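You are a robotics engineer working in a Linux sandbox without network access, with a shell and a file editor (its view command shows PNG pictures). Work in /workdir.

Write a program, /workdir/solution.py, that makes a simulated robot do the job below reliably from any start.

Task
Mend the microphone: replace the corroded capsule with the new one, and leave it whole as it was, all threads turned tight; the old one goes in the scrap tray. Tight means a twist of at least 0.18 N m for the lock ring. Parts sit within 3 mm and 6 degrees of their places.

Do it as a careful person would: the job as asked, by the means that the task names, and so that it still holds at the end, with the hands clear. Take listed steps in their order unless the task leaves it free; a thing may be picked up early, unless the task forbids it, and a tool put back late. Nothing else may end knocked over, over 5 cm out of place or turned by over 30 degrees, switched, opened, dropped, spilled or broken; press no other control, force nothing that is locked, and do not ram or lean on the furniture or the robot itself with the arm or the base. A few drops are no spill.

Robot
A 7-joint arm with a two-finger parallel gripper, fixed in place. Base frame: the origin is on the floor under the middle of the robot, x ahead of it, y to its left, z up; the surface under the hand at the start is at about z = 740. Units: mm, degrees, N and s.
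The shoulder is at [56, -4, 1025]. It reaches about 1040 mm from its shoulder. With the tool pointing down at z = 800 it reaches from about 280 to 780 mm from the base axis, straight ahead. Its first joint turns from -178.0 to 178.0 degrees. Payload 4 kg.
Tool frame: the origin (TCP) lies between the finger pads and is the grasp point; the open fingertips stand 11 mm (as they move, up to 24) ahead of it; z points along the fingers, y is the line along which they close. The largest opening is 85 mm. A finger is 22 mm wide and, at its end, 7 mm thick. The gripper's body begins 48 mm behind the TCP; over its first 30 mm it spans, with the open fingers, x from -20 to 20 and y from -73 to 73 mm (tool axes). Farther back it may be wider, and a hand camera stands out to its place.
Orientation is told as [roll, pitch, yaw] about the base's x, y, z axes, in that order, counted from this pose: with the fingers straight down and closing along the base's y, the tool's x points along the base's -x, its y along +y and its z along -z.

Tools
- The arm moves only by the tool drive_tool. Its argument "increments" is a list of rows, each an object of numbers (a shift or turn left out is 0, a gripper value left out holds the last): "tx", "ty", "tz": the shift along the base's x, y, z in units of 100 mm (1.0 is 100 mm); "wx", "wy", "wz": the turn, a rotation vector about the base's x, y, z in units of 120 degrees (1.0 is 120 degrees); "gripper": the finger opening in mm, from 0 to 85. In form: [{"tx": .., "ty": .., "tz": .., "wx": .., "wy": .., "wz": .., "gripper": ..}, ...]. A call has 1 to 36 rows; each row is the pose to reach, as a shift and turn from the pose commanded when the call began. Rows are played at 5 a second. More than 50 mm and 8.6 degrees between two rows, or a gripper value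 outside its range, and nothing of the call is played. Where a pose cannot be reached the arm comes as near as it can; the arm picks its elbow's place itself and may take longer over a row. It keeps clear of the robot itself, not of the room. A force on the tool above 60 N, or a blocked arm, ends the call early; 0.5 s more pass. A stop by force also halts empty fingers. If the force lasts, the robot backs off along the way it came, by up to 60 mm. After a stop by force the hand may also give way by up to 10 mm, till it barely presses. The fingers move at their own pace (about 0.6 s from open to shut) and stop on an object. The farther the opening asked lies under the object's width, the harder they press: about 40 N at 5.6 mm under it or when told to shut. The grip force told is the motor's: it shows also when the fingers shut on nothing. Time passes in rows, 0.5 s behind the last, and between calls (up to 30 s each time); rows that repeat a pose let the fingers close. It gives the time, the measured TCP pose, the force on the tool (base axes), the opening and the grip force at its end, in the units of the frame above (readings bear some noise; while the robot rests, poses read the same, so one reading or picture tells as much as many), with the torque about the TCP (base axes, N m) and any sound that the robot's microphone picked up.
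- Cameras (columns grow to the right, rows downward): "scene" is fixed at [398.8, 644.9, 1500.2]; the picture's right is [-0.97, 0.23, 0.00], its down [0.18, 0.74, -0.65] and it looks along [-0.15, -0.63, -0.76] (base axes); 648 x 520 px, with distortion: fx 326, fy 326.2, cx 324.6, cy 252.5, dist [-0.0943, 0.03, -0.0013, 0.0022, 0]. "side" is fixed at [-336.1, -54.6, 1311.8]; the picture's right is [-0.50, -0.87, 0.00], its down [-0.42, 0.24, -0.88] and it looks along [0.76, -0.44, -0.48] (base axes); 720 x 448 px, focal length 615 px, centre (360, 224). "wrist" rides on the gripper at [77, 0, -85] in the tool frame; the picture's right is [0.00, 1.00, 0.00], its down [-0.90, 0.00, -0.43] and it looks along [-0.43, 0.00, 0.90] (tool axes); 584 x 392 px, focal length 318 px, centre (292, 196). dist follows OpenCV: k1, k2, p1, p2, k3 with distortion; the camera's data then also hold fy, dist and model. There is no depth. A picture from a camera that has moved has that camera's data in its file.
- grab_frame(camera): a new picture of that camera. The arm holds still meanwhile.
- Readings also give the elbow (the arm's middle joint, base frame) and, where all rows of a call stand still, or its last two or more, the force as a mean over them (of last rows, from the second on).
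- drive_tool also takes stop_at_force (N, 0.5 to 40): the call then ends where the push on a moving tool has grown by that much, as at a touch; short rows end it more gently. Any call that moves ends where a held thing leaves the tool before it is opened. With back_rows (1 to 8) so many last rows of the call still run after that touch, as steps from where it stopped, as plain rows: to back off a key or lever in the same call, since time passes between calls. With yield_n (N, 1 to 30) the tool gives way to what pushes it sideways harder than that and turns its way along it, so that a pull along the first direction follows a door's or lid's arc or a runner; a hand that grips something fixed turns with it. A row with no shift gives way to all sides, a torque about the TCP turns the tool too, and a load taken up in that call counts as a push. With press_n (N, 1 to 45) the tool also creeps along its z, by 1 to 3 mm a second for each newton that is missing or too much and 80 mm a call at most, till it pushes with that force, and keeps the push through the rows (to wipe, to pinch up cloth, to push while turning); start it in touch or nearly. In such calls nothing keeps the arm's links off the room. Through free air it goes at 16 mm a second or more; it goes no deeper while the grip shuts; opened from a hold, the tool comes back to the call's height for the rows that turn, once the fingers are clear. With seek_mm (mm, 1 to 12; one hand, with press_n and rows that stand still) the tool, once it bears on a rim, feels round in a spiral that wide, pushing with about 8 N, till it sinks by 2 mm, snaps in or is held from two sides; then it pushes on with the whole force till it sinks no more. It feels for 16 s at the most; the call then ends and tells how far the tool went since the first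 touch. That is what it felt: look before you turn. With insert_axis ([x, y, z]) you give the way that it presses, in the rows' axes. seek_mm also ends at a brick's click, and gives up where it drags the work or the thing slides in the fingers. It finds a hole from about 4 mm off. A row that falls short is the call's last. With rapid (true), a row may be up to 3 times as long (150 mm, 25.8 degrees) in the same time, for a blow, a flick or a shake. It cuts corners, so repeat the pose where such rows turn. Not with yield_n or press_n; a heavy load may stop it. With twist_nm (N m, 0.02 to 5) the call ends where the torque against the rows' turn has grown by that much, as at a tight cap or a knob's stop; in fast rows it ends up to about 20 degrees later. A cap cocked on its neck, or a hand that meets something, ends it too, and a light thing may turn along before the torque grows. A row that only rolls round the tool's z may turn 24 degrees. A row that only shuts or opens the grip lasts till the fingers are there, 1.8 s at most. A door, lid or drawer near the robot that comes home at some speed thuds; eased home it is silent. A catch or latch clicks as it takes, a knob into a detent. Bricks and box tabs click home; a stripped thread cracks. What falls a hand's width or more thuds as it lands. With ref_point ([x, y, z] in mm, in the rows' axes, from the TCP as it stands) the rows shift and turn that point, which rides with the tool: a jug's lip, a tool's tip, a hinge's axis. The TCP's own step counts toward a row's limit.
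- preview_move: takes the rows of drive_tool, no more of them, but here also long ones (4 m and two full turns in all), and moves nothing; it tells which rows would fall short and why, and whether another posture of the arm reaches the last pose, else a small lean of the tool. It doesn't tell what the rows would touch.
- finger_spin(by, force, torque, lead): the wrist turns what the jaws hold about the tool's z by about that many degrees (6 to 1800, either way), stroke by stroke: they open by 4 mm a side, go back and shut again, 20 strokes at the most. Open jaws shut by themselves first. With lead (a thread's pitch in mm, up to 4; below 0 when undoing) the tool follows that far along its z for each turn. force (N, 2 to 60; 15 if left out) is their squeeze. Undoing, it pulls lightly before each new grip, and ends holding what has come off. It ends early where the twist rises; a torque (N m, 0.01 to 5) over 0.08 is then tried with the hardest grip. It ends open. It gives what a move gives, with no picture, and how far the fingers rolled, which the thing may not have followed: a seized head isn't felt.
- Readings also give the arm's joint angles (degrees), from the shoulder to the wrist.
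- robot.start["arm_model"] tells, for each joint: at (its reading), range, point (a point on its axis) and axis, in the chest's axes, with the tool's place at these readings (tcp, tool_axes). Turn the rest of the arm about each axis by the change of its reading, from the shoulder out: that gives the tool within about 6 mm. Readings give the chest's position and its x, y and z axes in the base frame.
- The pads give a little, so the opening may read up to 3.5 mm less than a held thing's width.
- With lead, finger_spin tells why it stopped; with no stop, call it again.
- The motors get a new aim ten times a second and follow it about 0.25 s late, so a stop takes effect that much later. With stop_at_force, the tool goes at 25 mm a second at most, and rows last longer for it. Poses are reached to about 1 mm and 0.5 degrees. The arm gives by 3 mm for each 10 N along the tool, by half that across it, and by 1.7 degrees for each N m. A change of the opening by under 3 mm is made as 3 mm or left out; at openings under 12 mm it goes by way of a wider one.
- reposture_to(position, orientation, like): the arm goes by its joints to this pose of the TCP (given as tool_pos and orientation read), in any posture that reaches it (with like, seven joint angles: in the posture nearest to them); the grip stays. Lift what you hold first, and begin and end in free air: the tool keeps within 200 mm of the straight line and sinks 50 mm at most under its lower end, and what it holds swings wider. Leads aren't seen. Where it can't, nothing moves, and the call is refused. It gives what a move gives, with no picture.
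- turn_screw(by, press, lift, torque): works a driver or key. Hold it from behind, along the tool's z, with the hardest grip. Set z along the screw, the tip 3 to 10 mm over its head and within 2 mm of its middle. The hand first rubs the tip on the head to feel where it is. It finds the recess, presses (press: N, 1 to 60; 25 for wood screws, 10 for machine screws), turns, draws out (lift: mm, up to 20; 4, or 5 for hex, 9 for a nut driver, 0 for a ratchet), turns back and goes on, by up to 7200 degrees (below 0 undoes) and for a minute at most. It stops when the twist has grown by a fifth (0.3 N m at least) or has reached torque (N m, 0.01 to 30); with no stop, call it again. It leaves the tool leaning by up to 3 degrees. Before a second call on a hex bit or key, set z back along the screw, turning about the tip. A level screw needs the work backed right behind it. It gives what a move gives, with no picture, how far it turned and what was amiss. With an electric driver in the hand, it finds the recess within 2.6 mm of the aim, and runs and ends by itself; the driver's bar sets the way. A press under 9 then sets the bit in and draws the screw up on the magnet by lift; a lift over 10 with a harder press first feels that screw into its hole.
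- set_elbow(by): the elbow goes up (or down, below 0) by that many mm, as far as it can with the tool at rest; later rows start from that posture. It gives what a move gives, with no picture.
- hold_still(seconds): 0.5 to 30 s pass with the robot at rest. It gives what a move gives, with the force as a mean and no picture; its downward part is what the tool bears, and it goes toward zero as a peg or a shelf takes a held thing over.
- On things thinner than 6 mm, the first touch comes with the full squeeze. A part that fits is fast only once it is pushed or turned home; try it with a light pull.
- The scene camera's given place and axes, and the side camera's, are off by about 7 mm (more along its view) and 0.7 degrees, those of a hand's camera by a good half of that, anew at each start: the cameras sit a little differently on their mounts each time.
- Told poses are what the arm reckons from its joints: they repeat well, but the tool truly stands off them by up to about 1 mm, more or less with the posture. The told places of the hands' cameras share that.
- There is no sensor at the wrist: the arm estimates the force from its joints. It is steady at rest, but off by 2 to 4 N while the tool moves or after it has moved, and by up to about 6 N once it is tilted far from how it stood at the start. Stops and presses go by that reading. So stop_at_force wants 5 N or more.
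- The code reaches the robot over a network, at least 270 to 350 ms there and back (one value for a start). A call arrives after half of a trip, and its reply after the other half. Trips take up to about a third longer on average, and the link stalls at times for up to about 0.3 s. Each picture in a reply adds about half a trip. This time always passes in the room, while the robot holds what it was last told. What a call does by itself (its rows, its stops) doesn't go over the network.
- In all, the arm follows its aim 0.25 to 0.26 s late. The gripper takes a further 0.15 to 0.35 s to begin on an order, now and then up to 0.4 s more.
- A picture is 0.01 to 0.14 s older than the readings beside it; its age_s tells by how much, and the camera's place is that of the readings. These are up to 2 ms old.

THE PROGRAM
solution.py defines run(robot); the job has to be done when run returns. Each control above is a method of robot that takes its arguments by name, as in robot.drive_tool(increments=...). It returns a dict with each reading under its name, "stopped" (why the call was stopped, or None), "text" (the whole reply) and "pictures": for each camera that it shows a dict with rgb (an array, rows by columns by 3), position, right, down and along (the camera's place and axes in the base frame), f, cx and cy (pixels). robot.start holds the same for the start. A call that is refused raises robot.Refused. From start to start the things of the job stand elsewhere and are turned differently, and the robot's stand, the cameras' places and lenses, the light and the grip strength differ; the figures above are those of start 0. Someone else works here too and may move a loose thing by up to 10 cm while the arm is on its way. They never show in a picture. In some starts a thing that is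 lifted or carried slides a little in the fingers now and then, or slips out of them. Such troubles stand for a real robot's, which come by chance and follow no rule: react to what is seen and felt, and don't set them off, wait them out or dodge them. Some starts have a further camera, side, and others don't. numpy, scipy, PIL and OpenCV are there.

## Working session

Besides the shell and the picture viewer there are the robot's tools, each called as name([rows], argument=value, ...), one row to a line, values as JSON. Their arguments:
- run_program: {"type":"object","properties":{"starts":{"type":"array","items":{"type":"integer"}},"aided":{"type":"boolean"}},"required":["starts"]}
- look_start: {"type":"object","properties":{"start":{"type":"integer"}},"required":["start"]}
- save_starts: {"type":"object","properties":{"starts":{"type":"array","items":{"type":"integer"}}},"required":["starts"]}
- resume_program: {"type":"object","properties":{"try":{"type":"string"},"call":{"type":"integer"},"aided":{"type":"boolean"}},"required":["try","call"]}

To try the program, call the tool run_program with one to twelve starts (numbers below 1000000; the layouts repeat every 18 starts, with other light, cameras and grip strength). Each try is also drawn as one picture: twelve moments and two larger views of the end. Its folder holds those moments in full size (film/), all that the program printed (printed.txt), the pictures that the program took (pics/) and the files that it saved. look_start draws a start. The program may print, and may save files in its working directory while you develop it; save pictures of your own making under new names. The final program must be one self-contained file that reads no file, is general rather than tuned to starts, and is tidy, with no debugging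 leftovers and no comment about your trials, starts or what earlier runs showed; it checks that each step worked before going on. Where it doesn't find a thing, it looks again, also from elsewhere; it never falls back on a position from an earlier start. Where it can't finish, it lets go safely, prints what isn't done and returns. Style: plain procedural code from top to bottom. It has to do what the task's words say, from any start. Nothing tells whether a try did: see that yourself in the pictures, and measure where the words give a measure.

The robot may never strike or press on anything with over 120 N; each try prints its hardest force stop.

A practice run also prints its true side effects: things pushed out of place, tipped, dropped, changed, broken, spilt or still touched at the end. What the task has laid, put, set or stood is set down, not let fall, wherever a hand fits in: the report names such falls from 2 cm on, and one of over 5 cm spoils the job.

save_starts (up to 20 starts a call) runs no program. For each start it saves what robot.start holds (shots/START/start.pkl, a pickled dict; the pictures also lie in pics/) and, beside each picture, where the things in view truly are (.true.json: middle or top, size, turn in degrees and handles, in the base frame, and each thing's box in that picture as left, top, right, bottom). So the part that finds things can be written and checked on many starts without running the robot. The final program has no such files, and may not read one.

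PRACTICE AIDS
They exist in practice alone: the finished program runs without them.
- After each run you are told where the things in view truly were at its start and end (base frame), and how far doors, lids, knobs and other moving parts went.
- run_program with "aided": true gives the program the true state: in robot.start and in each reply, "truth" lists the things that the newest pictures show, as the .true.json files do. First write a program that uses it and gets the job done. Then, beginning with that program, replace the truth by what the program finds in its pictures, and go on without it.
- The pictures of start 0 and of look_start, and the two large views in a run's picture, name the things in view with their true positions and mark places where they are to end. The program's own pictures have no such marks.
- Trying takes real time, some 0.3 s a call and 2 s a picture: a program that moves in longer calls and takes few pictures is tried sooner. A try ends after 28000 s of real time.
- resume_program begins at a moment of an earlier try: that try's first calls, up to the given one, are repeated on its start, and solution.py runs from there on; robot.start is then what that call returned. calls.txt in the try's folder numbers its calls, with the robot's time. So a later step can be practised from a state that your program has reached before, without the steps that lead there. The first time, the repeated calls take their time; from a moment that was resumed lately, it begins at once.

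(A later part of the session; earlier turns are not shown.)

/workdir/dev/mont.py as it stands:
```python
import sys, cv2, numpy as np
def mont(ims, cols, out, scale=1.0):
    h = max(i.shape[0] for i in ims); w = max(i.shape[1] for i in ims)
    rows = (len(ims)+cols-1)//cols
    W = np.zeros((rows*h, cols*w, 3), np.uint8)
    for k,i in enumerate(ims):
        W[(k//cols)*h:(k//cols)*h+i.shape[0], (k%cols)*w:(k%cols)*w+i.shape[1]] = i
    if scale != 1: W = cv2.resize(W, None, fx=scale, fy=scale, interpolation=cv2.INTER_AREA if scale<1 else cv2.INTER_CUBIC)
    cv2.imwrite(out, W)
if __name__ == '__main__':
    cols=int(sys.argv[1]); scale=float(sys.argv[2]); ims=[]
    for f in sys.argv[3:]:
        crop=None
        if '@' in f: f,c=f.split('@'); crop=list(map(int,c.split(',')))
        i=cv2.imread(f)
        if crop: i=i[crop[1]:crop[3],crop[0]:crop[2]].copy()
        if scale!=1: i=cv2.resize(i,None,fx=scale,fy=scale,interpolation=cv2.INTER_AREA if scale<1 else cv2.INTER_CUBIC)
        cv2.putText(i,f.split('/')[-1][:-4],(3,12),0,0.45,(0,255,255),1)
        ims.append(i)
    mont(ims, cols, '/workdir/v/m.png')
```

run_program(starts=[82,83,84,85,86,87,88,89,90,91,92,93], aided=false)

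```text
start 82: the program ran to its end; ended at 747 s after 249 calls; force stops 0; side effects: none; picture: runs/044_start82/film.png
truly, at the start (base frame, mm): studio microphone middle [246.0, -548.0, 783.0], turned -174.0 degrees; foam windshield middle [246.0, -548.0, 862.0], turned -174.0 degrees; capsule middle [165.0, -444.0, 750.0], turned -5.0 degrees; lock ring middle [246.0, -548.0, 820.0], turned -174.0 degrees; scrap tray top [425.0, -535.0, 744.0], turned 0.0 degrees; mailer left inner wall middle [-162.0, -374.0, 741.0], turned to 0.0 degrees (shut 90.0, open 0.0); master tape middle [-40.0, -315.0, 748.0], turned -177.0 degrees; safety tape middle [-40.0, -407.0, 748.0], turned 176.0 degrees; mailer left wall top middle [-199.0, -374.0, 741.0], turned to 0.0 degrees (shut 90.0, open 0.0); label middle [-25.0, -586.0, 815.0], turned 180.0 degrees; mailer left outer wall middle [-237.0, -374.0, 741.0], turned to -0.0 degrees (shut 90.0, open 0.0); drive middle [-40.0, -497.0, 748.0], turned -178.0 degrees; mailer left front ear middle [-251.0, -286.0, 741.0], turned to -0.0 degrees (shut 90.0, open 0.0); mailer left back ear middle [-251.0, -461.0, 741.0], turned to 0.0 degrees (shut 90.0, open 0.0)
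truly, at the end (base frame, mm): studio microphone middle [246.0, -548.0, 783.0], turned -174.0 degrees; foam windshield middle [246.0, -549.0, 862.0], turned -164.0 degrees; capsule middle [246.0, -548.0, 841.0], turned 6.0 degrees; lock ring middle [246.0, -548.0, 820.0], turned -9.0 degrees; corroded capsule middle [445.0, -536.0, 754.0], turned -89.0 degrees; scrap tray top [426.0, -535.0, 744.0], turned 0.0 degrees; leaflet middle [269.0, -732.0, 873.0], turned 180.0 degrees; capsule holder middle [120.0, -525.0, 749.0], turned -180.0 degrees; scrap tray middle [426.0, -535.0, 751.0], turned -180.0 degrees; label middle [-25.0, -586.0, 815.0], turned 180.0 degrees; screening can middle [510.0, -560.0, 769.0], turned -180.0 degrees; label feeder middle [-25.0, -626.0, 777.0], turned 180.0 degrees; pointer knob middle [510.0, -490.0, 748.0], turned -180.0 degrees; fuse cap middle [510.0, -425.0, 753.0], turned 180.0 degrees; drive middle [-40.0, -497.0, 748.0], turned -178.0 degrees; screening can middle [580.0, -560.0, 769.0], turned -180.0 degrees
truly, parts that move: mailer left inner wall turns from 90 (shut) to 0 (open) degrees: 0 at the start, 0 to 0 on the way, 0 at the end; mailer left wall top turns from 90 (shut) to 0 (open) degrees: 0 at the start, 0 to 0 on the way, 0 at the end; mailer left outer wall turns from 90 (shut) to 0 (open) degrees: -0 at the start, -0 to -0 on the way, -0 at the end; mailer left front ear turns from 90 (shut) to 0 (open) degrees: -0 at the start, -0 to -0 on the way, -0 at the end; mailer left back ear turns from 90 (shut) to 0 (open) degrees: 0 at the start, 0 to 0 on the way, 0 at the end; mailer left lid wing turns from 90 (shut) to 0 (open) degrees: 0 at the start, 0 to 0 on the way, 0 at the end
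the microphone is mended

start 83: the program ran to its end; ended at 780 s after 269 calls; force stops 0; side effects: none; picture: runs/044_start83/film.png
truly, at the start (base frame, mm): studio microphone middle [476.0, -290.0, 783.0], turned -133.0 degrees; foam windshield middle [476.0, -290.0, 862.0], turned -133.0 degrees; capsule middle [314.0, -395.0, 750.0], turned -143.0 degrees; lock ring middle [476.0, -290.0, 820.0], turned -133.0 degrees; scrap tray top [643.0, -184.0, 744.0], turned 45.0 degrees; capsule holder middle [311.0, -327.0, 749.0], turned -140.0 degrees; label middle [361.0, -538.0, 815.0], turned -135.0 degrees; safety tape middle [224.0, -422.0, 748.0], turned -139.0 degrees; master tape middle [159.0, -357.0, 748.0], turned -132.0 degrees; drive middle [288.0, -486.0, 748.0], turned -133.0 degrees
truly, at the end (base frame, mm): studio microphone middle [474.0, -288.0, 783.0], turned -133.0 degrees; foam windshield middle [475.0, -287.0, 862.0], turned -135.0 degrees; capsule middle [474.0, -288.0, 841.0], turned 47.0 degrees; lock ring middle [474.0, -288.0, 820.0], turned 34.0 degrees; corroded capsule middle [655.0, -172.0, 754.0], turned -25.0 degrees; scrap tray top [644.0, -184.0, 744.0], turned 45.0 degrees; capsule holder middle [311.0, -327.0, 749.0], turned -140.0 degrees; leaflet middle [718.0, -394.0, 873.0], turned -137.0 degrees; scrap tray middle [644.0, -184.0, 751.0], turned -135.0 degrees; label middle [361.0, -538.0, 815.0], turned -135.0 degrees; screening can middle [721.0, -142.0, 769.0], turned -135.0 degrees; label feeder middle [389.0, -566.0, 777.0], turned -135.0 degrees; drive middle [288.0, -486.0, 748.0], turned -133.0 degrees; pointer knob middle [672.0, -92.0, 748.0], turned -135.0 degrees; fuse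 cap middle [626.0, -46.0, 753.0], turned -135.0 degrees; safety tape middle [224.0, -422.0, 748.0], turned -139.0 degrees
truly, parts that move: mailer left inner wall turns from 90 (shut) to 0 (open) degrees: 0 at the start, 0 to 0 on the way, 0 at the end; mailer left wall top turns from 90 (shut) to 0 (open) degrees: 0 at the start, 0 to 0 on the way, 0 at the end; mailer left outer wall turns from 90 (shut) to 0 (open) degrees: -0 at the start, -0 to -0 on the way, -0 at the end; mailer left back ear turns from 90 (shut) to 0 (open) degrees: 0 at the start, 0 to 0 on the way, 0 at the end; mailer left lid wing turns from 90 (shut) to 0 (open) degrees: 0 at the start, 0 to 0 on the way, 0 at the end; mailer left front ear turns from 90 (shut) to 0 (open) degrees: -0 at the start, -0 to -0 on the way, -0 at the end
the microphone is mended

start 84: the program ran to its end; ended at 653 s after 219 calls; force stops 0; side effects: none; picture: runs/044_start84/film.png
truly, at the start (base frame, mm): studio microphone middle [125.0, -526.0, 783.0], turned 177.0 degrees; foam windshield middle [125.0, -526.0, 862.0], turned 177.0 degrees; capsule middle [78.0, -668.0, 750.0], turned -119.0 degrees; lock ring middle [125.0, -526.0, 820.0], turned 177.0 degrees; scrap tray top [275.0, -635.0, 744.0], turned 0.0 degrees; terminal nut middle [360.0, -400.0, 748.0], turned 180.0 degrees; terminal nut middle [360.0, -460.0, 748.0], turned 180.0 degrees; fuse cap middle [360.0, -525.0, 753.0], turned 180.0 degrees; lamp lens middle [430.0, -460.0, 749.0], turned 180.0 degrees; pointer knob middle [360.0, -590.0, 748.0], turned -180.0 degrees; pointer knob middle [430.0, -525.0, 748.0], turned -180.0 degrees; scrap tray middle [275.0, -635.0, 751.0], turned 180.0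 degrees; screening can middle [360.0, -660.0, 769.0], turned -180.0 degrees; pointer knob middle [430.0, -590.0, 748.0], turned -180.0 degrees; screening can middle [430.0, -660.0, 769.0], turned -180.0 degrees
truly, at the end (base frame, mm): studio microphone middle [125.0, -526.0, 783.0], turned 176.0 degrees; foam windshield middle [126.0, -525.0, 862.0], turned 175.0 degrees; capsule middle [125.0, -526.0, 842.0], turned -4.0 degrees; lock ring middle [125.0, -526.0, 820.0], turned -16.0 degrees; corroded capsule middle [297.0, -635.0, 754.0], turned -89.0 degrees; scrap tray top [275.0, -636.0, 744.0], turned 0.0 degrees; capsule holder middle [-30.0, -625.0, 749.0], turned 180.0 degrees; scrap tray middle [275.0, -636.0, 751.0], turned -180.0 degrees; fuse cap middle [360.0, -525.0, 753.0], turned 180.0 degrees; pointer knob middle [360.0, -590.0, 748.0], turned -180.0 degrees; terminal nut middle [360.0, -460.0, 748.0], turned 180.0 degrees; screening can middle [360.0, -660.0, 769.0], turned -180.0 degrees; leaflet middle [133.0, -845.0, 873.0], turned 178.0 degrees; terminal nut middle [360.0, -400.0, 748.0], turned 180.0 degrees; label middle [-175.0, -686.0, 815.0], turned 180.0 degrees; pointer knob middle [430.0, -525.0, 748.0], turned -180.0 degrees
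truly, parts that move: mailer left inner wall turns from 90 (shut) to 0 (open) degrees: 0 at the start, 0 to 0 on the way, 0 at the end; mailer left wall top turns from 90 (shut) to 0 (open) degrees: 0 at the start, 0 to 0 on the way, 0 at the end; mailer left outer wall turns from 90 (shut) to 0 (open) degrees: -0 at the start, -0 to -0 on the way, -0 at the end
the microphone is mended

start 85: the program ran to its end; ended at 715 s after 242 calls; force stops 0; side effects: none; picture: runs/044_start85/film.png
truly, at the start (base frame, mm): studio microphone middle [438.0, -289.0, 783.0], turned -142.0 degrees; foam windshield middle [438.0, -289.0, 862.0], turned -142.0 degrees; capsule middle [359.0, -468.0, 750.0], turned -109.0 degrees; lock ring middle [438.0, -289.0, 820.0], turned -142.0 degrees; scrap tray top [573.0, -184.0, 744.0], turned 45.0 degrees; terminal nut middle [509.0, 0.0, 748.0], turned -135.0 degrees; fuse cap middle [555.0, -46.0, 753.0], turned -135.0 degrees; terminal nut middle [467.0, 42.0, 748.0], turned -135.0 degrees; lamp lens middle [559.0, 49.0, 749.0], turned -135.0 degrees; pointer knob middle [605.0, 3.0, 748.0], turned -135.0 degrees; pointer knob middle [601.0, -92.0, 748.0], turned -135.0 degrees; screening can middle [651.0, -142.0, 769.0], turned -135.0 degrees; pointer knob middle [651.0, -43.0, 748.0], turned -135.0 degrees; scrap tray middle [573.0, -184.0, 751.0], turned -135.0 degrees; screening can middle [700.0, -92.0, 769.0], turned -135.0 degrees; amplifier chassis middle [803.0, 109.0, 793.0], turned -135.0 degrees
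truly, at the end (base frame, mm): studio microphone middle [439.0, -289.0, 783.0], turned -145.0 degrees; foam windshield middle [438.0, -290.0, 862.0], turned -140.0 degrees; capsule middle [438.0, -289.0, 841.0], turned 35.0 degrees; lock ring middle [439.0, -289.0, 820.0], turned 19.0 degrees; corroded capsule middle [588.0, -171.0, 754.0], turned -44.0 degrees; scrap tray top [573.0, -184.0, 744.0], turned 45.0 degrees; capsule holder middle [350.0, -393.0, 749.0], turned -135.0 degrees; leaflet middle [616.0, -447.0, 873.0], turned -135.0 degrees; scrap tray middle [573.0, -184.0, 751.0], turned -135.0 degrees; label middle [290.0, -538.0, 815.0], turned -135.0 degrees; screening can middle [651.0, -142.0, 769.0], turned -135.0 degrees; pointer knob middle [601.0, -92.0, 748.0], turned -135.0 degrees; fuse cap middle [555.0, -46.0, 753.0], turned -135.0 degrees; label feeder middle [319.0, -566.0, 777.0], turned -135.0 degrees; drive middle [217.0, -486.0, 748.0], turned -133.0 degrees; terminal nut middle [509.0, 0.0, 748.0], turned -135.0 degrees
truly, parts that move: mailer left inner wall turns from 90 (shut) to 0 (open) degrees: 0 at the start, 0 to 0 on the way, 0 at the end; mailer left wall top turns from 90 (shut) to 0 (open) degrees: 0 at the start, 0 to 0 on the way, 0 at the end; mailer left lid wing turns from 90 (shut) to 0 (open) degrees: 0 at the start, 0 to 0 on the way, 0 at the end; mailer left back ear turns from 90 (shut) to 0 (open) degrees: 0 at the start, 0 to 0 on the way, 0 at the end
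the microphone is mended

start 86: the program ran to its end; ended at 686 s after 225 calls; force stops 0; side effects: none; picture: runs/044_start86/film.png
truly, at the start (base frame, mm): studio microphone middle [175.0, -571.0, 783.0], turned -163.0 degrees; foam windshield middle [175.0, -571.0, 862.0], turned -163.0 degrees; capsule middle [183.0, -447.0, 750.0], turned 112.0 degrees; lock ring middle [175.0, -571.0, 820.0], turned -163.0 degrees; scrap tray top [325.0, -585.0, 744.0], turned 0.0 degrees; terminal nut middle [410.0, -350.0, 748.0], turned 180.0 degrees; terminal nut middle [410.0, -410.0, 748.0], turned 180.0 degrees; lamp lens middle [480.0, -410.0, 749.0], turned 180.0 degrees; fuse cap middle [410.0, -475.0, 753.0], turned 180.0 degrees
truly, at the end (base frame, mm): studio microphone middle [175.0, -570.0, 783.0], turned -166.0 degrees; foam windshield middle [176.0, -570.0, 862.0], turned -160.0 degrees; capsule middle [175.0, -570.0, 841.0], turned -166.0 degrees; lock ring middle [175.0, -570.0, 820.0], turned 1.0 degrees; corroded capsule middle [348.0, -586.0, 754.0], turned 91.0 degrees; scrap tray top [325.0, -585.0, 744.0], turned 0.0 degrees; leaflet middle [191.0, -783.0, 873.0], turned -178.0 degrees; scrap tray middle [325.0, -585.0, 751.0], turned -180.0 degrees; capsule holder middle [20.0, -575.0, 749.0], turned -180.0 degrees; screening can middle [410.0, -610.0, 769.0], turned -180.0 degrees; pointer knob middle [410.0, -540.0, 748.0], turned -180.0 degrees; fuse cap middle [410.0, -475.0, 753.0], turned 180.0 degrees; label middle [-125.0, -636.0, 815.0], turned 180.0 degrees; terminal nut middle [410.0, -410.0, 748.0], turned 180.0 degrees; screening can middle [480.0, -610.0, 769.0], turned -180.0 degrees;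 label feeder middle [-125.0, -676.0, 777.0], turned 180.0 degrees
truly, parts that move: mailer left inner wall turns from 90 (shut) to 0 (open) degrees: 0 at the start, 0 to 0 on the way, 0 at the end; mailer left wall top turns from 90 (shut) to 0 (open) degrees: 0 at the start, 0 to 0 on the way, 0 at the end; mailer left back ear turns from 90 (shut) to 0 (open) degrees: 0 at the start, 0 to 0 on the way, 0 at the end
the microphone is mended

start 87: the program ran to its end; ended at 724 s after 234 calls; force stops 0; side effects: none; picture: runs/044_start87/film.png
truly, at the start (base frame, mm): studio microphone middle [214.0, -605.0, 783.0], turned -170.0 degrees; mesh basket middle [214.0, -605.0, 850.0], turned -170.0 degrees; foam windshield middle [214.0, -605.0, 862.0], turned -170.0 degrees; capsule middle [191.0, -444.0, 750.0], turned 71.0 degrees; lock ring middle [214.0, -605.0, 820.0], turned -170.0 degrees; scrap tray top [375.0, -585.0, 744.0], turned 0.0 degrees; master tape middle [-90.0, -365.0, 748.0], turned -177.0 degrees; safety tape middle [-90.0, -457.0, 748.0], turned 176.0 degrees; mailer left inner wall middle [-212.0, -424.0, 741.0], turned to 0.0 degrees (shut 90.0, open 0.0); mailer left wall top middle [-249.0, -424.0, 741.0], turned to 0.0 degrees (shut 90.0, open 0.0); mailer left outer wall middle [-287.0, -424.0, 741.0], turned to -0.0 degrees (shut 90.0, open 0.0); mailer left front ear middle [-301.0, -336.0, 741.0], turned to -0.0 degrees (shut 90.0, open 0.0); drive middle [-90.0, -547.0, 748.0], turned -178.0 degrees; label middle [-75.0, -636.0, 815.0], turned 180.0 degrees; mailer left back ear middle [-301.0, -511.0, 741.0], turned to 0.0 degrees (shut 90.0, open 0.0); mailer front wall middle [-410.0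, -335.0, 741.0], turned to 0.0 degrees (shut 90.0, open 0.0)
truly, at the end (base frame, mm): studio microphone middle [214.0, -604.0, 783.0], turned -170.0 degrees; mesh basket middle [214.0, -604.0, 850.0], turned -170.0 degrees; foam windshield middle [213.0, -604.0, 862.0], turned -171.0 degrees; capsule middle [214.0, -604.0, 841.0], turned 10.0 degrees; lock ring middle [214.0, -604.0, 820.0], turned 167.0 degrees; corroded capsule middle [349.0, -586.0, 754.0], turned -90.0 degrees; scrap tray top [375.0, -586.0, 744.0], turned 0.0 degrees; leaflet middle [220.0, -791.0, 873.0], turned 180.0 degrees; capsule holder middle [70.0, -575.0, 749.0], turned -180.0 degrees; scrap tray middle [375.0, -586.0, 751.0], turned 180.0 degrees; screening can middle [460.0, -610.0, 769.0], turned -180.0 degrees; label middle [-75.0, -636.0, 815.0], turned 180.0 degrees; pointer knob middle [460.0, -540.0, 748.0], turned -180.0 degrees; fuse cap middle [460.0, -475.0, 753.0], turned 180.0 degrees; label feeder middle [-75.0, -676.0, 777.0], turned 180.0 degrees; screening can middle [530.0, -610.0, 769.0], turned -180.0 degrees
truly, parts that move: mailer left inner wall turns from 90 (shut) to 0 (open) degrees: 0 at the start, 0 to 0 on the way, 0 at the end; mailer left wall top turns from 90 (shut) to 0 (open) degrees: 0 at the start, 0 to 0 on the way, 0 at the end; mailer left outer wall turns from 90 (shut) to 0 (open) degrees: -0 at the start, -0 to -0 on the way, -0 at the end; mailer left front ear turns from 90 (shut) to 0 (open) degrees: -0 at the start, -0 to -0 on the way, -0 at the end; mailer left back ear turns from 90 (shut) to 0 (open) degrees: 0 at the start, 0 to 0 on the way, 0 at the end; mailer front wall turns from 90 (shut) to 0 (open) degrees: 0 at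 the start, 0 to 0 on the way, 0 at the end
the microphone is mended

start 88: the program ran to its end; ended at 736 s after 240 calls; force stops 0; side effects: none; picture: runs/044_start88/film.png
truly, at the start (base frame, mm): studio microphone middle [144.0, -447.0, 783.0], turned 177.0 degrees; foam windshield middle [144.0, -447.0, 862.0], turned 177.0 degrees; capsule middle [174.0, -595.0, 750.0], turned 129.0 degrees; lock ring middle [144.0, -447.0, 820.0], turned 177.0 degrees; scrap tray top [275.0, -585.0, 744.0], turned 0.0 degrees; capsule holder middle [-30.0, -575.0, 749.0], turned -180.0 degrees; master tape middle [-190.0, -365.0, 748.0], turned -177.0 degrees; safety tape middle [-190.0, -457.0, 748.0], turned 176.0 degrees
truly, at the end (base frame, mm): studio microphone middle [144.0, -447.0, 783.0], turned 177.0 degrees; foam windshield middle [144.0, -447.0, 862.0], turned -180.0 degrees; capsule middle [144.0, -447.0, 841.0], turned -3.0 degrees; lock ring middle [144.0, -447.0, 820.0], turned -13.0 degrees; corroded capsule middle [299.0, -586.0, 754.0], turned -90.0 degrees; scrap tray top [275.0, -585.0, 744.0], turned 0.0 degrees; scrap tray middle [275.0, -585.0, 751.0], turned -180.0 degrees; fuse cap middle [360.0, -475.0, 753.0], turned -180.0 degrees; capsule holder middle [-30.0, -575.0, 749.0], turned 180.0 degrees; terminal nut middle [360.0, -410.0, 748.0], turned -180.0 degrees; pointer knob middle [360.0, -540.0, 748.0], turned -180.0 degrees; terminal nut middle [360.0, -350.0, 748.0], turned -180.0 degrees; screening can middle [360.0, -610.0, 769.0], turned -180.0 degrees; leaflet middle [157.0, -779.0, 873.0], turned 175.0 degrees; pointer knob middle [430.0, -475.0, 748.0], turned -180.0 degrees; lamp lens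 middle [430.0, -410.0, 749.0], turned -180.0 degrees
truly, parts that move: mailer left inner wall turns from 90 (shut) to 0 (open) degrees: 0 at the start, 0 to 0 on the way, 0 at the end; mailer left wall top turns from 90 (shut) to 0 (open) degrees: 0 at the start, 0 to 0 on the way, 0 at the end; mailer left outer wall turns from 90 (shut) to 0 (open) degrees: -0 at the start, -0 to -0 on the way, -0 at the end; mailer left back ear turns from 90 (shut) to 0 (open) degrees: 0 at the start, 0 to 0 on the way, 0 at the end
the microphone is mended

start 89: the program ran to its end; ended at 731 s after 242 calls; force stops 0; side effects: none; picture: runs/044_start89/film.png
truly, at the start (base frame, mm): studio microphone middle [216.0, -597.0, 783.0], turned -168.0 degrees; foam windshield middle [216.0, -597.0, 862.0], turned -168.0 degrees; capsule middle [101.0, -626.0, 750.0], turned 8.0 degrees; lock ring middle [216.0, -597.0, 820.0], turned -168.0 degrees; scrap tray top [325.0, -735.0, 744.0], turned 0.0 degrees; terminal nut middle [410.0, -500.0, 748.0], turned 180.0 degrees; terminal nut middle [410.0, -560.0, 748.0], turned 180.0 degrees; lamp lens middle [480.0, -560.0, 749.0], turned 180.0 degrees; fuse cap middle [410.0, -625.0, 753.0], turned 180.0 degrees; pointer knob middle [480.0, -625.0, 748.0], turned -180.0 degrees
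truly, at the end (base frame, mm): studio microphone middle [215.0, -594.0, 783.0], turned -168.0 degrees; foam windshield middle [214.0, -594.0, 862.0], turned -169.0 degrees; capsule middle [216.0, -593.0, 842.0], turned 12.0 degrees; lock ring middle [215.0, -594.0, 820.0], turned 177.0 degrees; corroded capsule middle [304.0, -717.0, 754.0], turned 130.0 degrees; scrap tray top [325.0, -735.0, 744.0], turned 0.0 degrees; scrap tray middle [325.0, -735.0, 751.0], turned 180.0 degrees; fuse cap middle [410.0, -625.0, 753.0], turned 180.0 degrees; terminal nut middle [410.0, -560.0, 748.0], turned 180.0 degrees; terminal nut middle [410.0, -500.0, 748.0], turned 180.0 degrees; pointer knob middle [410.0, -690.0, 748.0], turned -180.0 degrees; screening can middle [410.0, -760.0, 769.0], turned -180.0 degrees; capsule holder middle [20.0, -725.0, 749.0], turned -180.0 degrees; leaflet middle [221.0, -911.0, 873.0], turned 180.0 degrees; lamp lens middle [480.0, -560.0, 749.0], turned 180.0 degrees; pointer knob middle [480.0, -625.0, 748.0], turned -180.0 degrees
truly, parts that move: mailer left inner wall turns from 90 (shut) to 0 (open) degrees: 0 at the start, 0 to 0 on the way, 0 at the end; mailer left wall top turns from 90 (shut) to 0 (open) degrees: 0 at the start, 0 to 0 on the way, 0 at the end; mailer left back ear turns from 90 (shut) to 0 (open) degrees: 0 at the start, 0 to 0 on the way, 0 at the end; mailer left lid wing turns from 90 (shut) to 0 (open) degrees: 0 at the start, 0 to 0 on the way, 0 at the end
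the microphone is mended

start 90: the program ran to its end; ended at 718 s after 241 calls; force stops 0; side effects: none; picture: runs/044_start90/film.png
truly, at the start (base frame, mm): studio microphone middle [226.0, -388.0, 783.0], turned -167.0 degrees; foam windshield middle [226.0, -388.0, 862.0], turned -167.0 degrees; capsule middle [103.0, -546.0, 750.0], turned -20.0 degrees; lock ring middle [226.0, -388.0, 820.0], turned -167.0 degrees; scrap tray top [375.0, -535.0, 744.0], turned 0.0 degrees; label middle [-75.0, -586.0, 815.0], turned 180.0 degrees; safety tape middle [-90.0, -407.0, 748.0], turned 176.0 degrees; drive middle [-90.0, -497.0, 748.0], turned -178.0 degrees; mailer left inner wall middle [-212.0, -374.0, 741.0], turned to 0.0 degrees (shut 90.0, open 0.0); master tape middle [-90.0, -315.0, 748.0], turned -177.0 degrees; mailer left wall top middle [-249.0, -374.0, 741.0], turned to 0.0 degrees (shut 90.0, open 0.0); label feeder middle [-75.0, -626.0, 777.0], turned 180.0 degrees; mailer left outer wall middle [-287.0, -374.0, 741.0], turned to -0.0 degrees (shut 90.0, open 0.0); mailer left back ear middle [-301.0, -461.0, 741.0], turned to 0.0 degrees (shut 90.0, open 0.0); capsule holder middle [48.0, -558.0, 749.0], turned -174.0 degrees; mailer left lid wing middle [-307.0, -549.0, 741.0], turned to 0.0 degrees (shut 90.0, open 0.0)
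truly, at the end (base frame, mm): studio microphone middle [227.0, -389.0, 783.0], turned -167.0 degrees; foam windshield middle [227.0, -389.0, 862.0], turned -169.0 degrees; capsule middle [227.0, -389.0, 841.0], turned 13.0 degrees; lock ring middle [227.0, -389.0, 820.0], turned -1.0 degrees; corroded capsule middle [397.0, -536.0, 754.0], turned -89.0 degrees; scrap tray top [376.0, -536.0, 744.0], turned 0.0 degrees; scrap tray middle [376.0, -536.0, 751.0], turned -180.0 degrees; fuse cap middle [460.0, -425.0, 753.0], turned 180.0 degrees; terminal nut middle [460.0, -360.0, 748.0], turned 180.0 degrees; capsule holder middle [48.0, -558.0, 749.0], turned -174.0 degrees; terminal nut middle [460.0, -300.0, 748.0], turned 180.0 degrees; pointer knob middle [460.0, -490.0, 748.0], turned -180.0 degrees; screening can middle [460.0, -560.0, 769.0], turned -180.0 degrees; leaflet middle [238.0, -730.0, 873.0], turned 176.0 degrees; lamp lens middle [530.0, -360.0, 749.0], turned 180.0 degrees; pointer knob middle [530.0, -425.0, 748.0], turned -180.0 degrees
truly, parts that move: mailer left inner wall turns from 90 (shut) to 0 (open) degrees: 0 at the start, 0 to 0 on the way, 0 at the end; mailer left wall top turns from 90 (shut) to 0 (open) degrees: 0 at the start, 0 to 0 on the way, 0 at the end; mailer left outer wall turns from 90 (shut) to 0 (open) degrees: -0 at the start, -0 to -0 on the way, -0 at the end; mailer left back ear turns from 90 (shut) to 0 (open) degrees: 0 at the start, 0 to 0 on the way, 0 at the end; mailer left lid wing turns from 90 (shut) to 0 (open) degrees: 0 at the start, 0 to 0 on the way, 0 at the end
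the microphone is mended

start 91: the program ran to its end; ended at 762 s after 265 calls; force stops 0; side effects: none; picture: runs/044_start91/film.png
truly, at the start (base frame, mm): studio microphone middle [385.0, -309.0, 783.0], turned -139.0 degrees; foam windshield middle [385.0, -309.0, 862.0], turned -139.0 degrees; capsule middle [275.0, -491.0, 750.0], turned -58.0 degrees; lock ring middle [385.0, -309.0, 820.0], turned -139.0 degrees; scrap tray top [573.0, -255.0, 744.0], turned 45.0 degrees; fuse cap middle [555.0, -117.0, 753.0], turned -135.0 degrees; terminal nut middle [509.0, -71.0, 748.0], turned -135.0 degrees; terminal nut middle [467.0, -28.0, 748.0], turned -135.0 degrees; scrap tray middle [573.0, -255.0, 751.0], turned -135.0 degrees; pointer knob middle [601.0, -163.0, 748.0], turned -135.0 degrees; screening can middle [651.0, -212.0, 769.0], turned -135.0 degrees; lamp lens middle [559.0, -21.0, 749.0], turned -135.0 degrees; pointer knob middle [605.0, -67.0, 748.0], turned -135.0 degrees; pointer knob middle [651.0, -113.0, 748.0], turned -135.0 degrees; screening can middle [700.0, -163.0, 769.0], turned -135.0 degrees
truly, at the end (base frame, mm): studio microphone middle [385.0, -309.0, 783.0], turned -140.0 degrees; foam windshield middle [386.0, -310.0, 862.0], turned -164.0 degrees; capsule middle [386.0, -309.0, 841.0], turned 40.0 degrees; lock ring middle [385.0, -309.0, 820.0], turned 21.0 degrees; corroded capsule middle [588.0, -240.0, 754.0], turned -45.0 degrees; scrap tray top [573.0, -254.0, 744.0], turned 45.0 degrees; capsule holder middle [351.0, -464.0, 749.0], turned -135.0 degrees; scrap tray middle [573.0, -254.0, 751.0], turned -135.0 degrees; leaflet middle [622.0, -493.0, 873.0], turned -133.0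 degrees; fuse cap middle [555.0, -117.0, 753.0], turned -135.0 degrees; screening can middle [651.0, -212.0, 769.0], turned -135.0 degrees; pointer knob middle [601.0, -163.0, 748.0], turned -135.0 degrees; label middle [290.0, -608.0, 815.0], turned -135.0 degrees; terminal nut middle [509.0, -71.0, 748.0], turned -135.0 degrees; terminal nut middle [467.0, -28.0, 748.0], turned -135.0 degrees; safety tape middle [153.0, -493.0, 748.0], turned -139.0 degrees
truly, parts that move: mailer left inner wall turns from 90 (shut) to 0 (open) degrees: 0 at the start, 0 to 0 on the way, 0 at the end; mailer left wall top turns from 90 (shut) to 0 (open) degrees: 0 at the start, 0 to 0 on the way, 0 at the end; mailer left back ear turns from 90 (shut) to 0 (open) degrees: 0 at the start, 0 to 0 on the way, 0 at the end; mailer left outer wall turns from 90 (shut) to 0 (open) degrees: -0 at the start, -0 to -0 on the way, -0 at the end; mailer left lid wing turns from 90 (shut) to 0 (open) degrees: 0 at the start, 0 to 0 on the way, 0 at the end
the foam slipped out of the fingers
the microphone is mended

start 92: the program ran to its end; ended at 781 s after 252 calls; force stops 0; side effects: none; picture: runs/044_start92/film.png
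truly, at the start (base frame, mm): studio microphone middle [107.0, -651.0, 783.0], turned 163.0 degrees; foam windshield middle [107.0, -651.0, 862.0], turned 163.0 degrees; capsule middle [164.0, -522.0, 750.0], turned -143.0 degrees; lock ring middle [107.0, -651.0, 820.0], turned 163.0 degrees; scrap tray top [275.0, -635.0, 744.0], turned 0.0 degrees; terminal nut middle [360.0, -400.0, 748.0], turned -180.0 degrees; terminal nut middle [360.0, -460.0, 748.0], turned -180.0 degrees; fuse cap middle [360.0, -525.0, 753.0], turned -180.0 degrees; lamp lens middle [430.0, -460.0, 749.0], turned 180.0 degrees; pointer knob middle [430.0, -525.0, 748.0], turned -180.0 degrees; pointer knob middle [360.0, -590.0, 748.0], turned -180.0 degrees; scrap tray middle [275.0, -635.0, 751.0], turned -180.0 degrees; pointer knob middle [430.0, -590.0, 748.0], turned -180.0 degrees; screening can middle [360.0, -660.0, 769.0], turned -180.0 degrees
truly, at the end (base frame, mm): studio microphone middle [107.0, -651.0, 783.0], turned 161.0 degrees; foam windshield middle [108.0, -652.0, 862.0], turned 168.0 degrees; capsule middle [107.0, -651.0, 841.0], turned -19.0 degrees; lock ring middle [107.0, -651.0, 820.0], turned 153.0 degrees; corroded capsule middle [254.0, -639.0, 754.0], turned 92.0 degrees; scrap tray top [275.0, -636.0, 744.0], turned 0.0 degrees; leaflet middle [120.0, -841.0, 873.0], turned -180.0 degrees; capsule holder middle [-30.0, -625.0, 749.0], turned -180.0 degrees; scrap tray middle [275.0, -636.0, 751.0], turned 180.0 degrees; screening can middle [360.0, -660.0, 769.0], turned -180.0 degrees; label middle [-175.0, -686.0, 815.0], turned -180.0 degrees; pointer knob middle [360.0, -590.0, 748.0], turned -180.0 degrees; label feeder middle [-175.0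, -726.0, 777.0], turned -180.0 degrees; fuse cap middle [360.0, -525.0, 753.0], turned -180.0 degrees; screening can middle [430.0, -660.0, 769.0], turned -180.0 degrees; drive middle [-190.0, -597.0, 748.0], turned -178.0 degrees
truly, parts that move: mailer left inner wall turns from 90 (shut) to 0 (open) degrees: 0 at the start, 0 to 0 on the way, 0 at the end; mailer left wall top turns from 90 (shut) to 0 (open) degrees: 0 at the start, 0 to 0 on the way, 0 at the end; mailer left outer wall turns from 90 (shut) to 0 (open) degrees: -0 at the start, -0 to -0 on the way, -0 at the end; mailer left back ear turns from 90 (shut) to 0 (open) degrees: 0 at the start, 0 to 0 on the way, 0 at the end
the microphone is mended

start 93: the program ran to its end; ended at 698 s after 234 calls; force stops 0; side effects: none; picture: runs/044_start93/film.png
truly, at the start (base frame, mm): studio microphone middle [193.0, -520.0, 783.0], turned -178.0 degrees; foam windshield middle [193.0, -520.0, 862.0], turned -178.0 degrees; capsule middle [48.0, -685.0, 753.0], turned 13.0 degrees; lock ring middle [193.0, -520.0, 820.0], turned -178.0 degrees; scrap tray top [375.0, -635.0, 744.0], turned 0.0 degrees; master tape middle [-90.0, -415.0, 748.0], turned -177.0 degrees; mailer left inner wall middle [-212.0, -474.0, 741.0], turned to 0.0 degrees (shut 90.0, open 0.0); mailer left wall top middle [-249.0, -474.0, 741.0], turned to 0.0 degrees (shut 90.0, open 0.0); safety tape middle [-90.0, -507.0, 748.0], turned 176.0 degrees; mailer left front ear middle [-301.0, -386.0, 741.0], turned to -0.0 degrees (shut 90.0, open 0.0); mailer left outer wall middle [-287.0, -474.0, 741.0], turned to -0.0 degrees (shut 90.0, open 0.0); drive middle [-90.0, -597.0, 748.0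], turned -178.0 degrees; mailer left back ear middle [-301.0, -561.0, 741.0], turned to 0.0 degrees (shut 90.0, open 0.0); label middle [-75.0, -686.0, 815.0], turned 180.0 degrees; mailer front wall middle [-410.0, -385.0, 741.0], turned to 0.0 degrees (shut 90.0, open 0.0); mailer middle [-410.0, -474.0, 741.0], turned 180.0 degrees
truly, at the end (base frame, mm): studio microphone middle [193.0, -519.0, 783.0], turned -180.0 degrees; foam windshield middle [193.0, -519.0, 862.0], turned -178.0 degrees; capsule middle [193.0, -519.0, 841.0], turned 0.0 degrees; lock ring middle [193.0, -519.0, 820.0], turned -11.0 degrees; corroded capsule middle [398.0, -637.0, 754.0], turned -89.0 degrees; scrap tray top [375.0, -635.0, 744.0], turned 0.0 degrees; capsule holder middle [59.0, -624.0, 749.0], turned -152.0 degrees; scrap tray middle [375.0, -635.0, 751.0], turned -180.0 degrees; fuse cap middle [460.0, -525.0, 753.0], turned 180.0 degrees; label middle [-75.0, -686.0, 815.0], turned 180.0 degrees; terminal nut middle [460.0, -460.0, 748.0], turned 180.0 degrees; pointer knob middle [460.0, -590.0, 748.0], turned -180.0 degrees; leaflet middle [260.0, -851.0, 873.0], turned -180.0 degrees; screening can middle [460.0, -660.0, 769.0], turned -180.0 degrees; safety tape middle [-90.0, -507.0, 748.0], turned 176.0 degrees; terminal nut middle [460.0, -400.0, 748.0], turned 180.0 degrees
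truly, parts that move: mailer left inner wall turns from 90 (shut) to 0 (open) degrees: 0 at the start, 0 to 0 on the way, 0 at the end; mailer left wall top turns from 90 (shut) to 0 (open) degrees: 0 at the start, 0 to 0 on the way, 0 at the end; mailer left front ear turns from 90 (shut) to 0 (open) degrees: -0 at the start, -0 to -0 on the way, -0 at the end; mailer left outer wall turns from 90 (shut) to 0 (open) degrees: -0 at the start, -0 to -0 on the way, -0 at the end; mailer left back ear turns from 90 (shut) to 0 (open) degrees: 0 at the start, 0 to 0 on the way, 0 at the end; mailer front wall turns from 90 (shut) to 0 (open) degrees: 0 at the start, 0 to 0 on the way, 0 at the end; mailer left lid wing turns from 90 (shut) to 0 (open) degrees: 0 at the start, 0 to 0 on the way, 0 at the end
the microphone is mended
```

```bash
cd /workdir; grep -h "search holder\|MOVED holder" runs/030_start57/log.txt runs/025_start21/log.txt | cut -c1-170; python - <<'EOF'
import cv2, glob, numpy as np, sys
sys.path.insert(0,'/workdir/dev')
from mont import mont
ims=[]
for s in range(82,94):
    f=sorted(glob.glob(f'/workdir/runs/044_start{s}/pics/*wrist.png'))[-1]
    im=cv2.resize(cv2.imread(f),None,fx=0.6,fy=0.6,interpolation=cv2.INTER_AREA); cv2.putText(im,str(s),(3,14),0,0.5,(0,255,255),1); ims.append(im)
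mont(ims,4,'/workdir/v/ends.png')
EOF
ls runs/044_start86/pics | grep wrist.png | tr '\n' ' '
```

```text
  search holder <[  56.3 -627.9  740. ] yaw 25.2 tilt 0.0> [0.88, 0.88, 0.88, 0.35, 0.34] T [55.0, -629.0, 749.0] y-155.0 t0
    !! MOVED holder #37 [  55. -629.  749.] -> T [58.0, -624.0, 749.0] y-154.0 t0 tool <[  50.3 -691.5  768. ] yaw -105.8 tilt 30.0>
  search holder <[  55.4 -628.3  740. ] yaw 25.0 tilt 0.0> [0.87, 0.87, 0.87, 0.25, 0.25] T [55.0, -629.0, 749.0] y-155.0 t0
000_wrist.png 004_wrist.png 006_wrist.png 009_wrist.png 011_wrist.png 014_wrist.png 016_wrist.png 019_wrist.png 023_wrist.png 026_wrist.png 030_wrist.png 032_wrist.png 035_wrist.png 041_wrist.png 045_wrist.png 048_wrist.png 052_wrist.png 065_wrist.png 075_wrist.png 077_wrist.png 080_wrist.png 082_wrist.png 085_wrist.png 100_wrist.png 125_wrist.png 139_wrist.png 149_wrist.png 157_wrist.png 159_wrist.png 163_wrist.png 165_wrist.png 167_wrist.png 174_wrist.png 183_wrist.png 187_wrist.png 189_wrist.png 191_wrist.png 196_wrist.png 204_wrist.png 207_wrist.png 209_wrist.png 212_wrist.png 217_wrist.png 224_wrist.png 241_wrist.png 244_wrist.png 246_wrist.png 248_wrist.png 254_wrist.png 262_wrist.png 265_wrist.png 
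```

View /workdir/runs/044_start91/film.png

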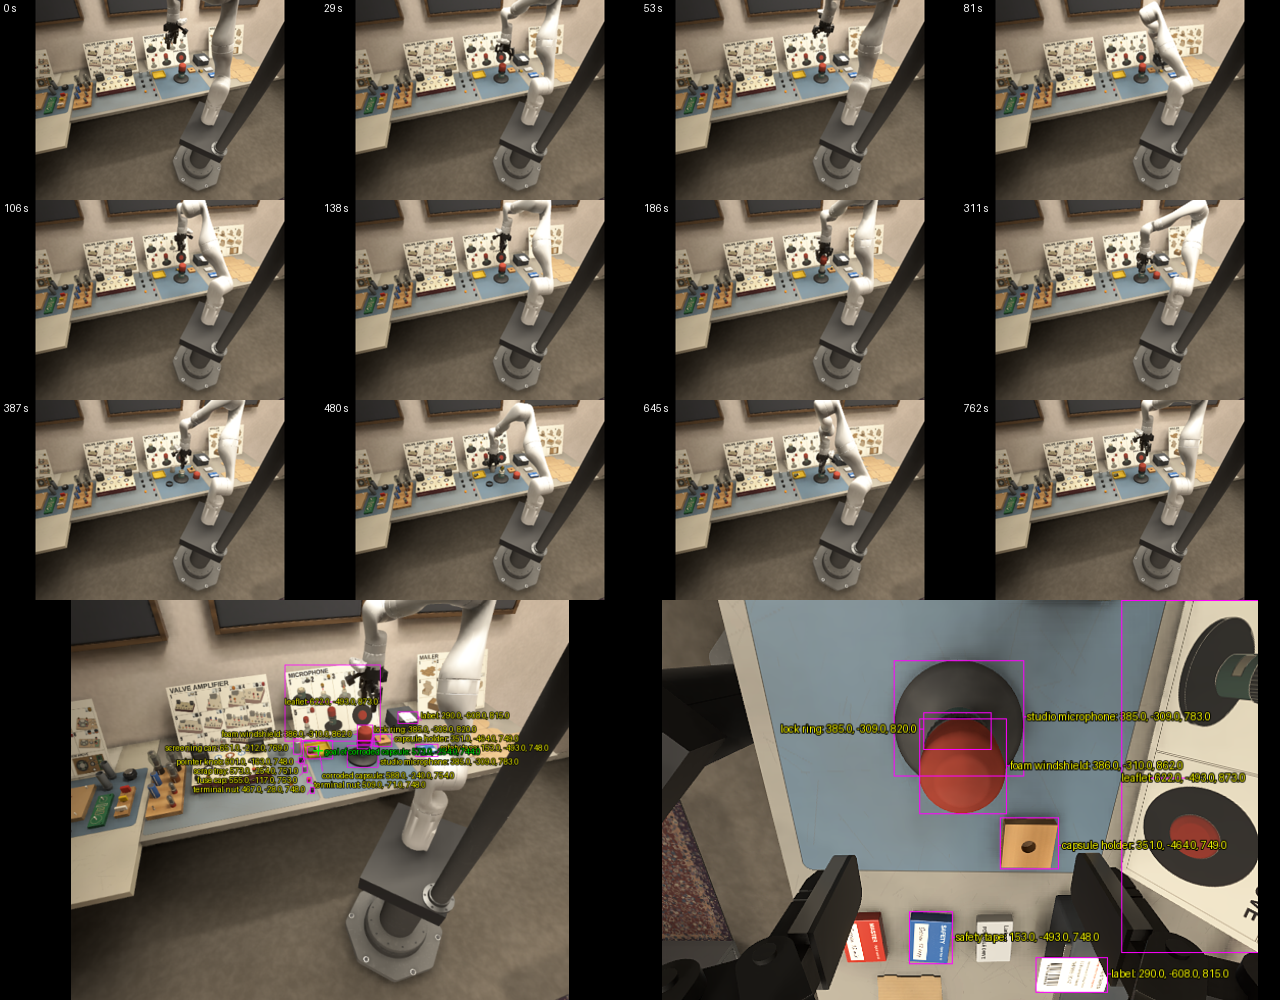

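View /workdir/v/ends.png

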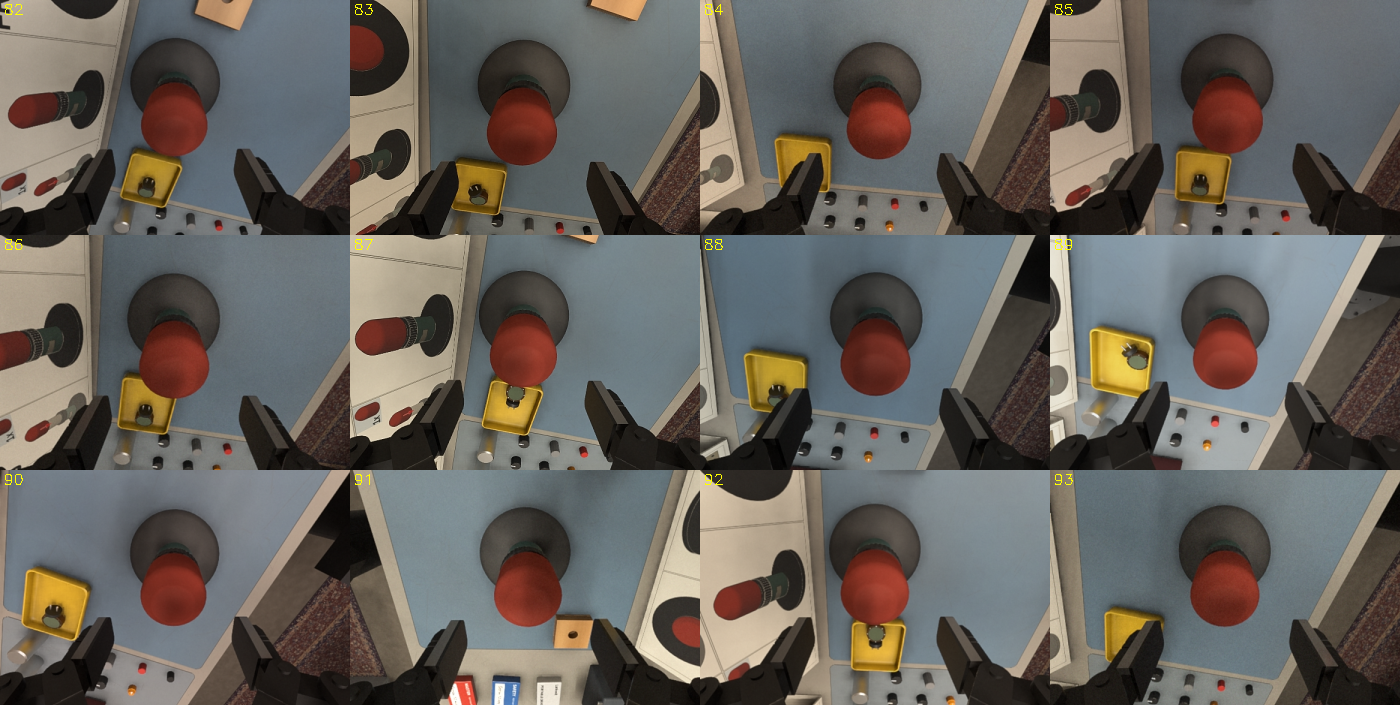

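```bash
cd /workdir && md5sum solution.py dev/final_044.py && python3 -c "import ast;ast.parse(open('solution.py').read());print('parses')" && wc -l solution.py && grep -n -i -E "truth|open\(|pickle|imwrite|imread|np\.load|np\.save" solution.py || echo "no file access / truth use"
```

```text
f1b50bef85df04937fc2126f27e3555d  solution.py
f1b50bef85df04937fc2126f27e3555d  dev/final_044.py
parses
1448 solution.py
no file access / truth use
```

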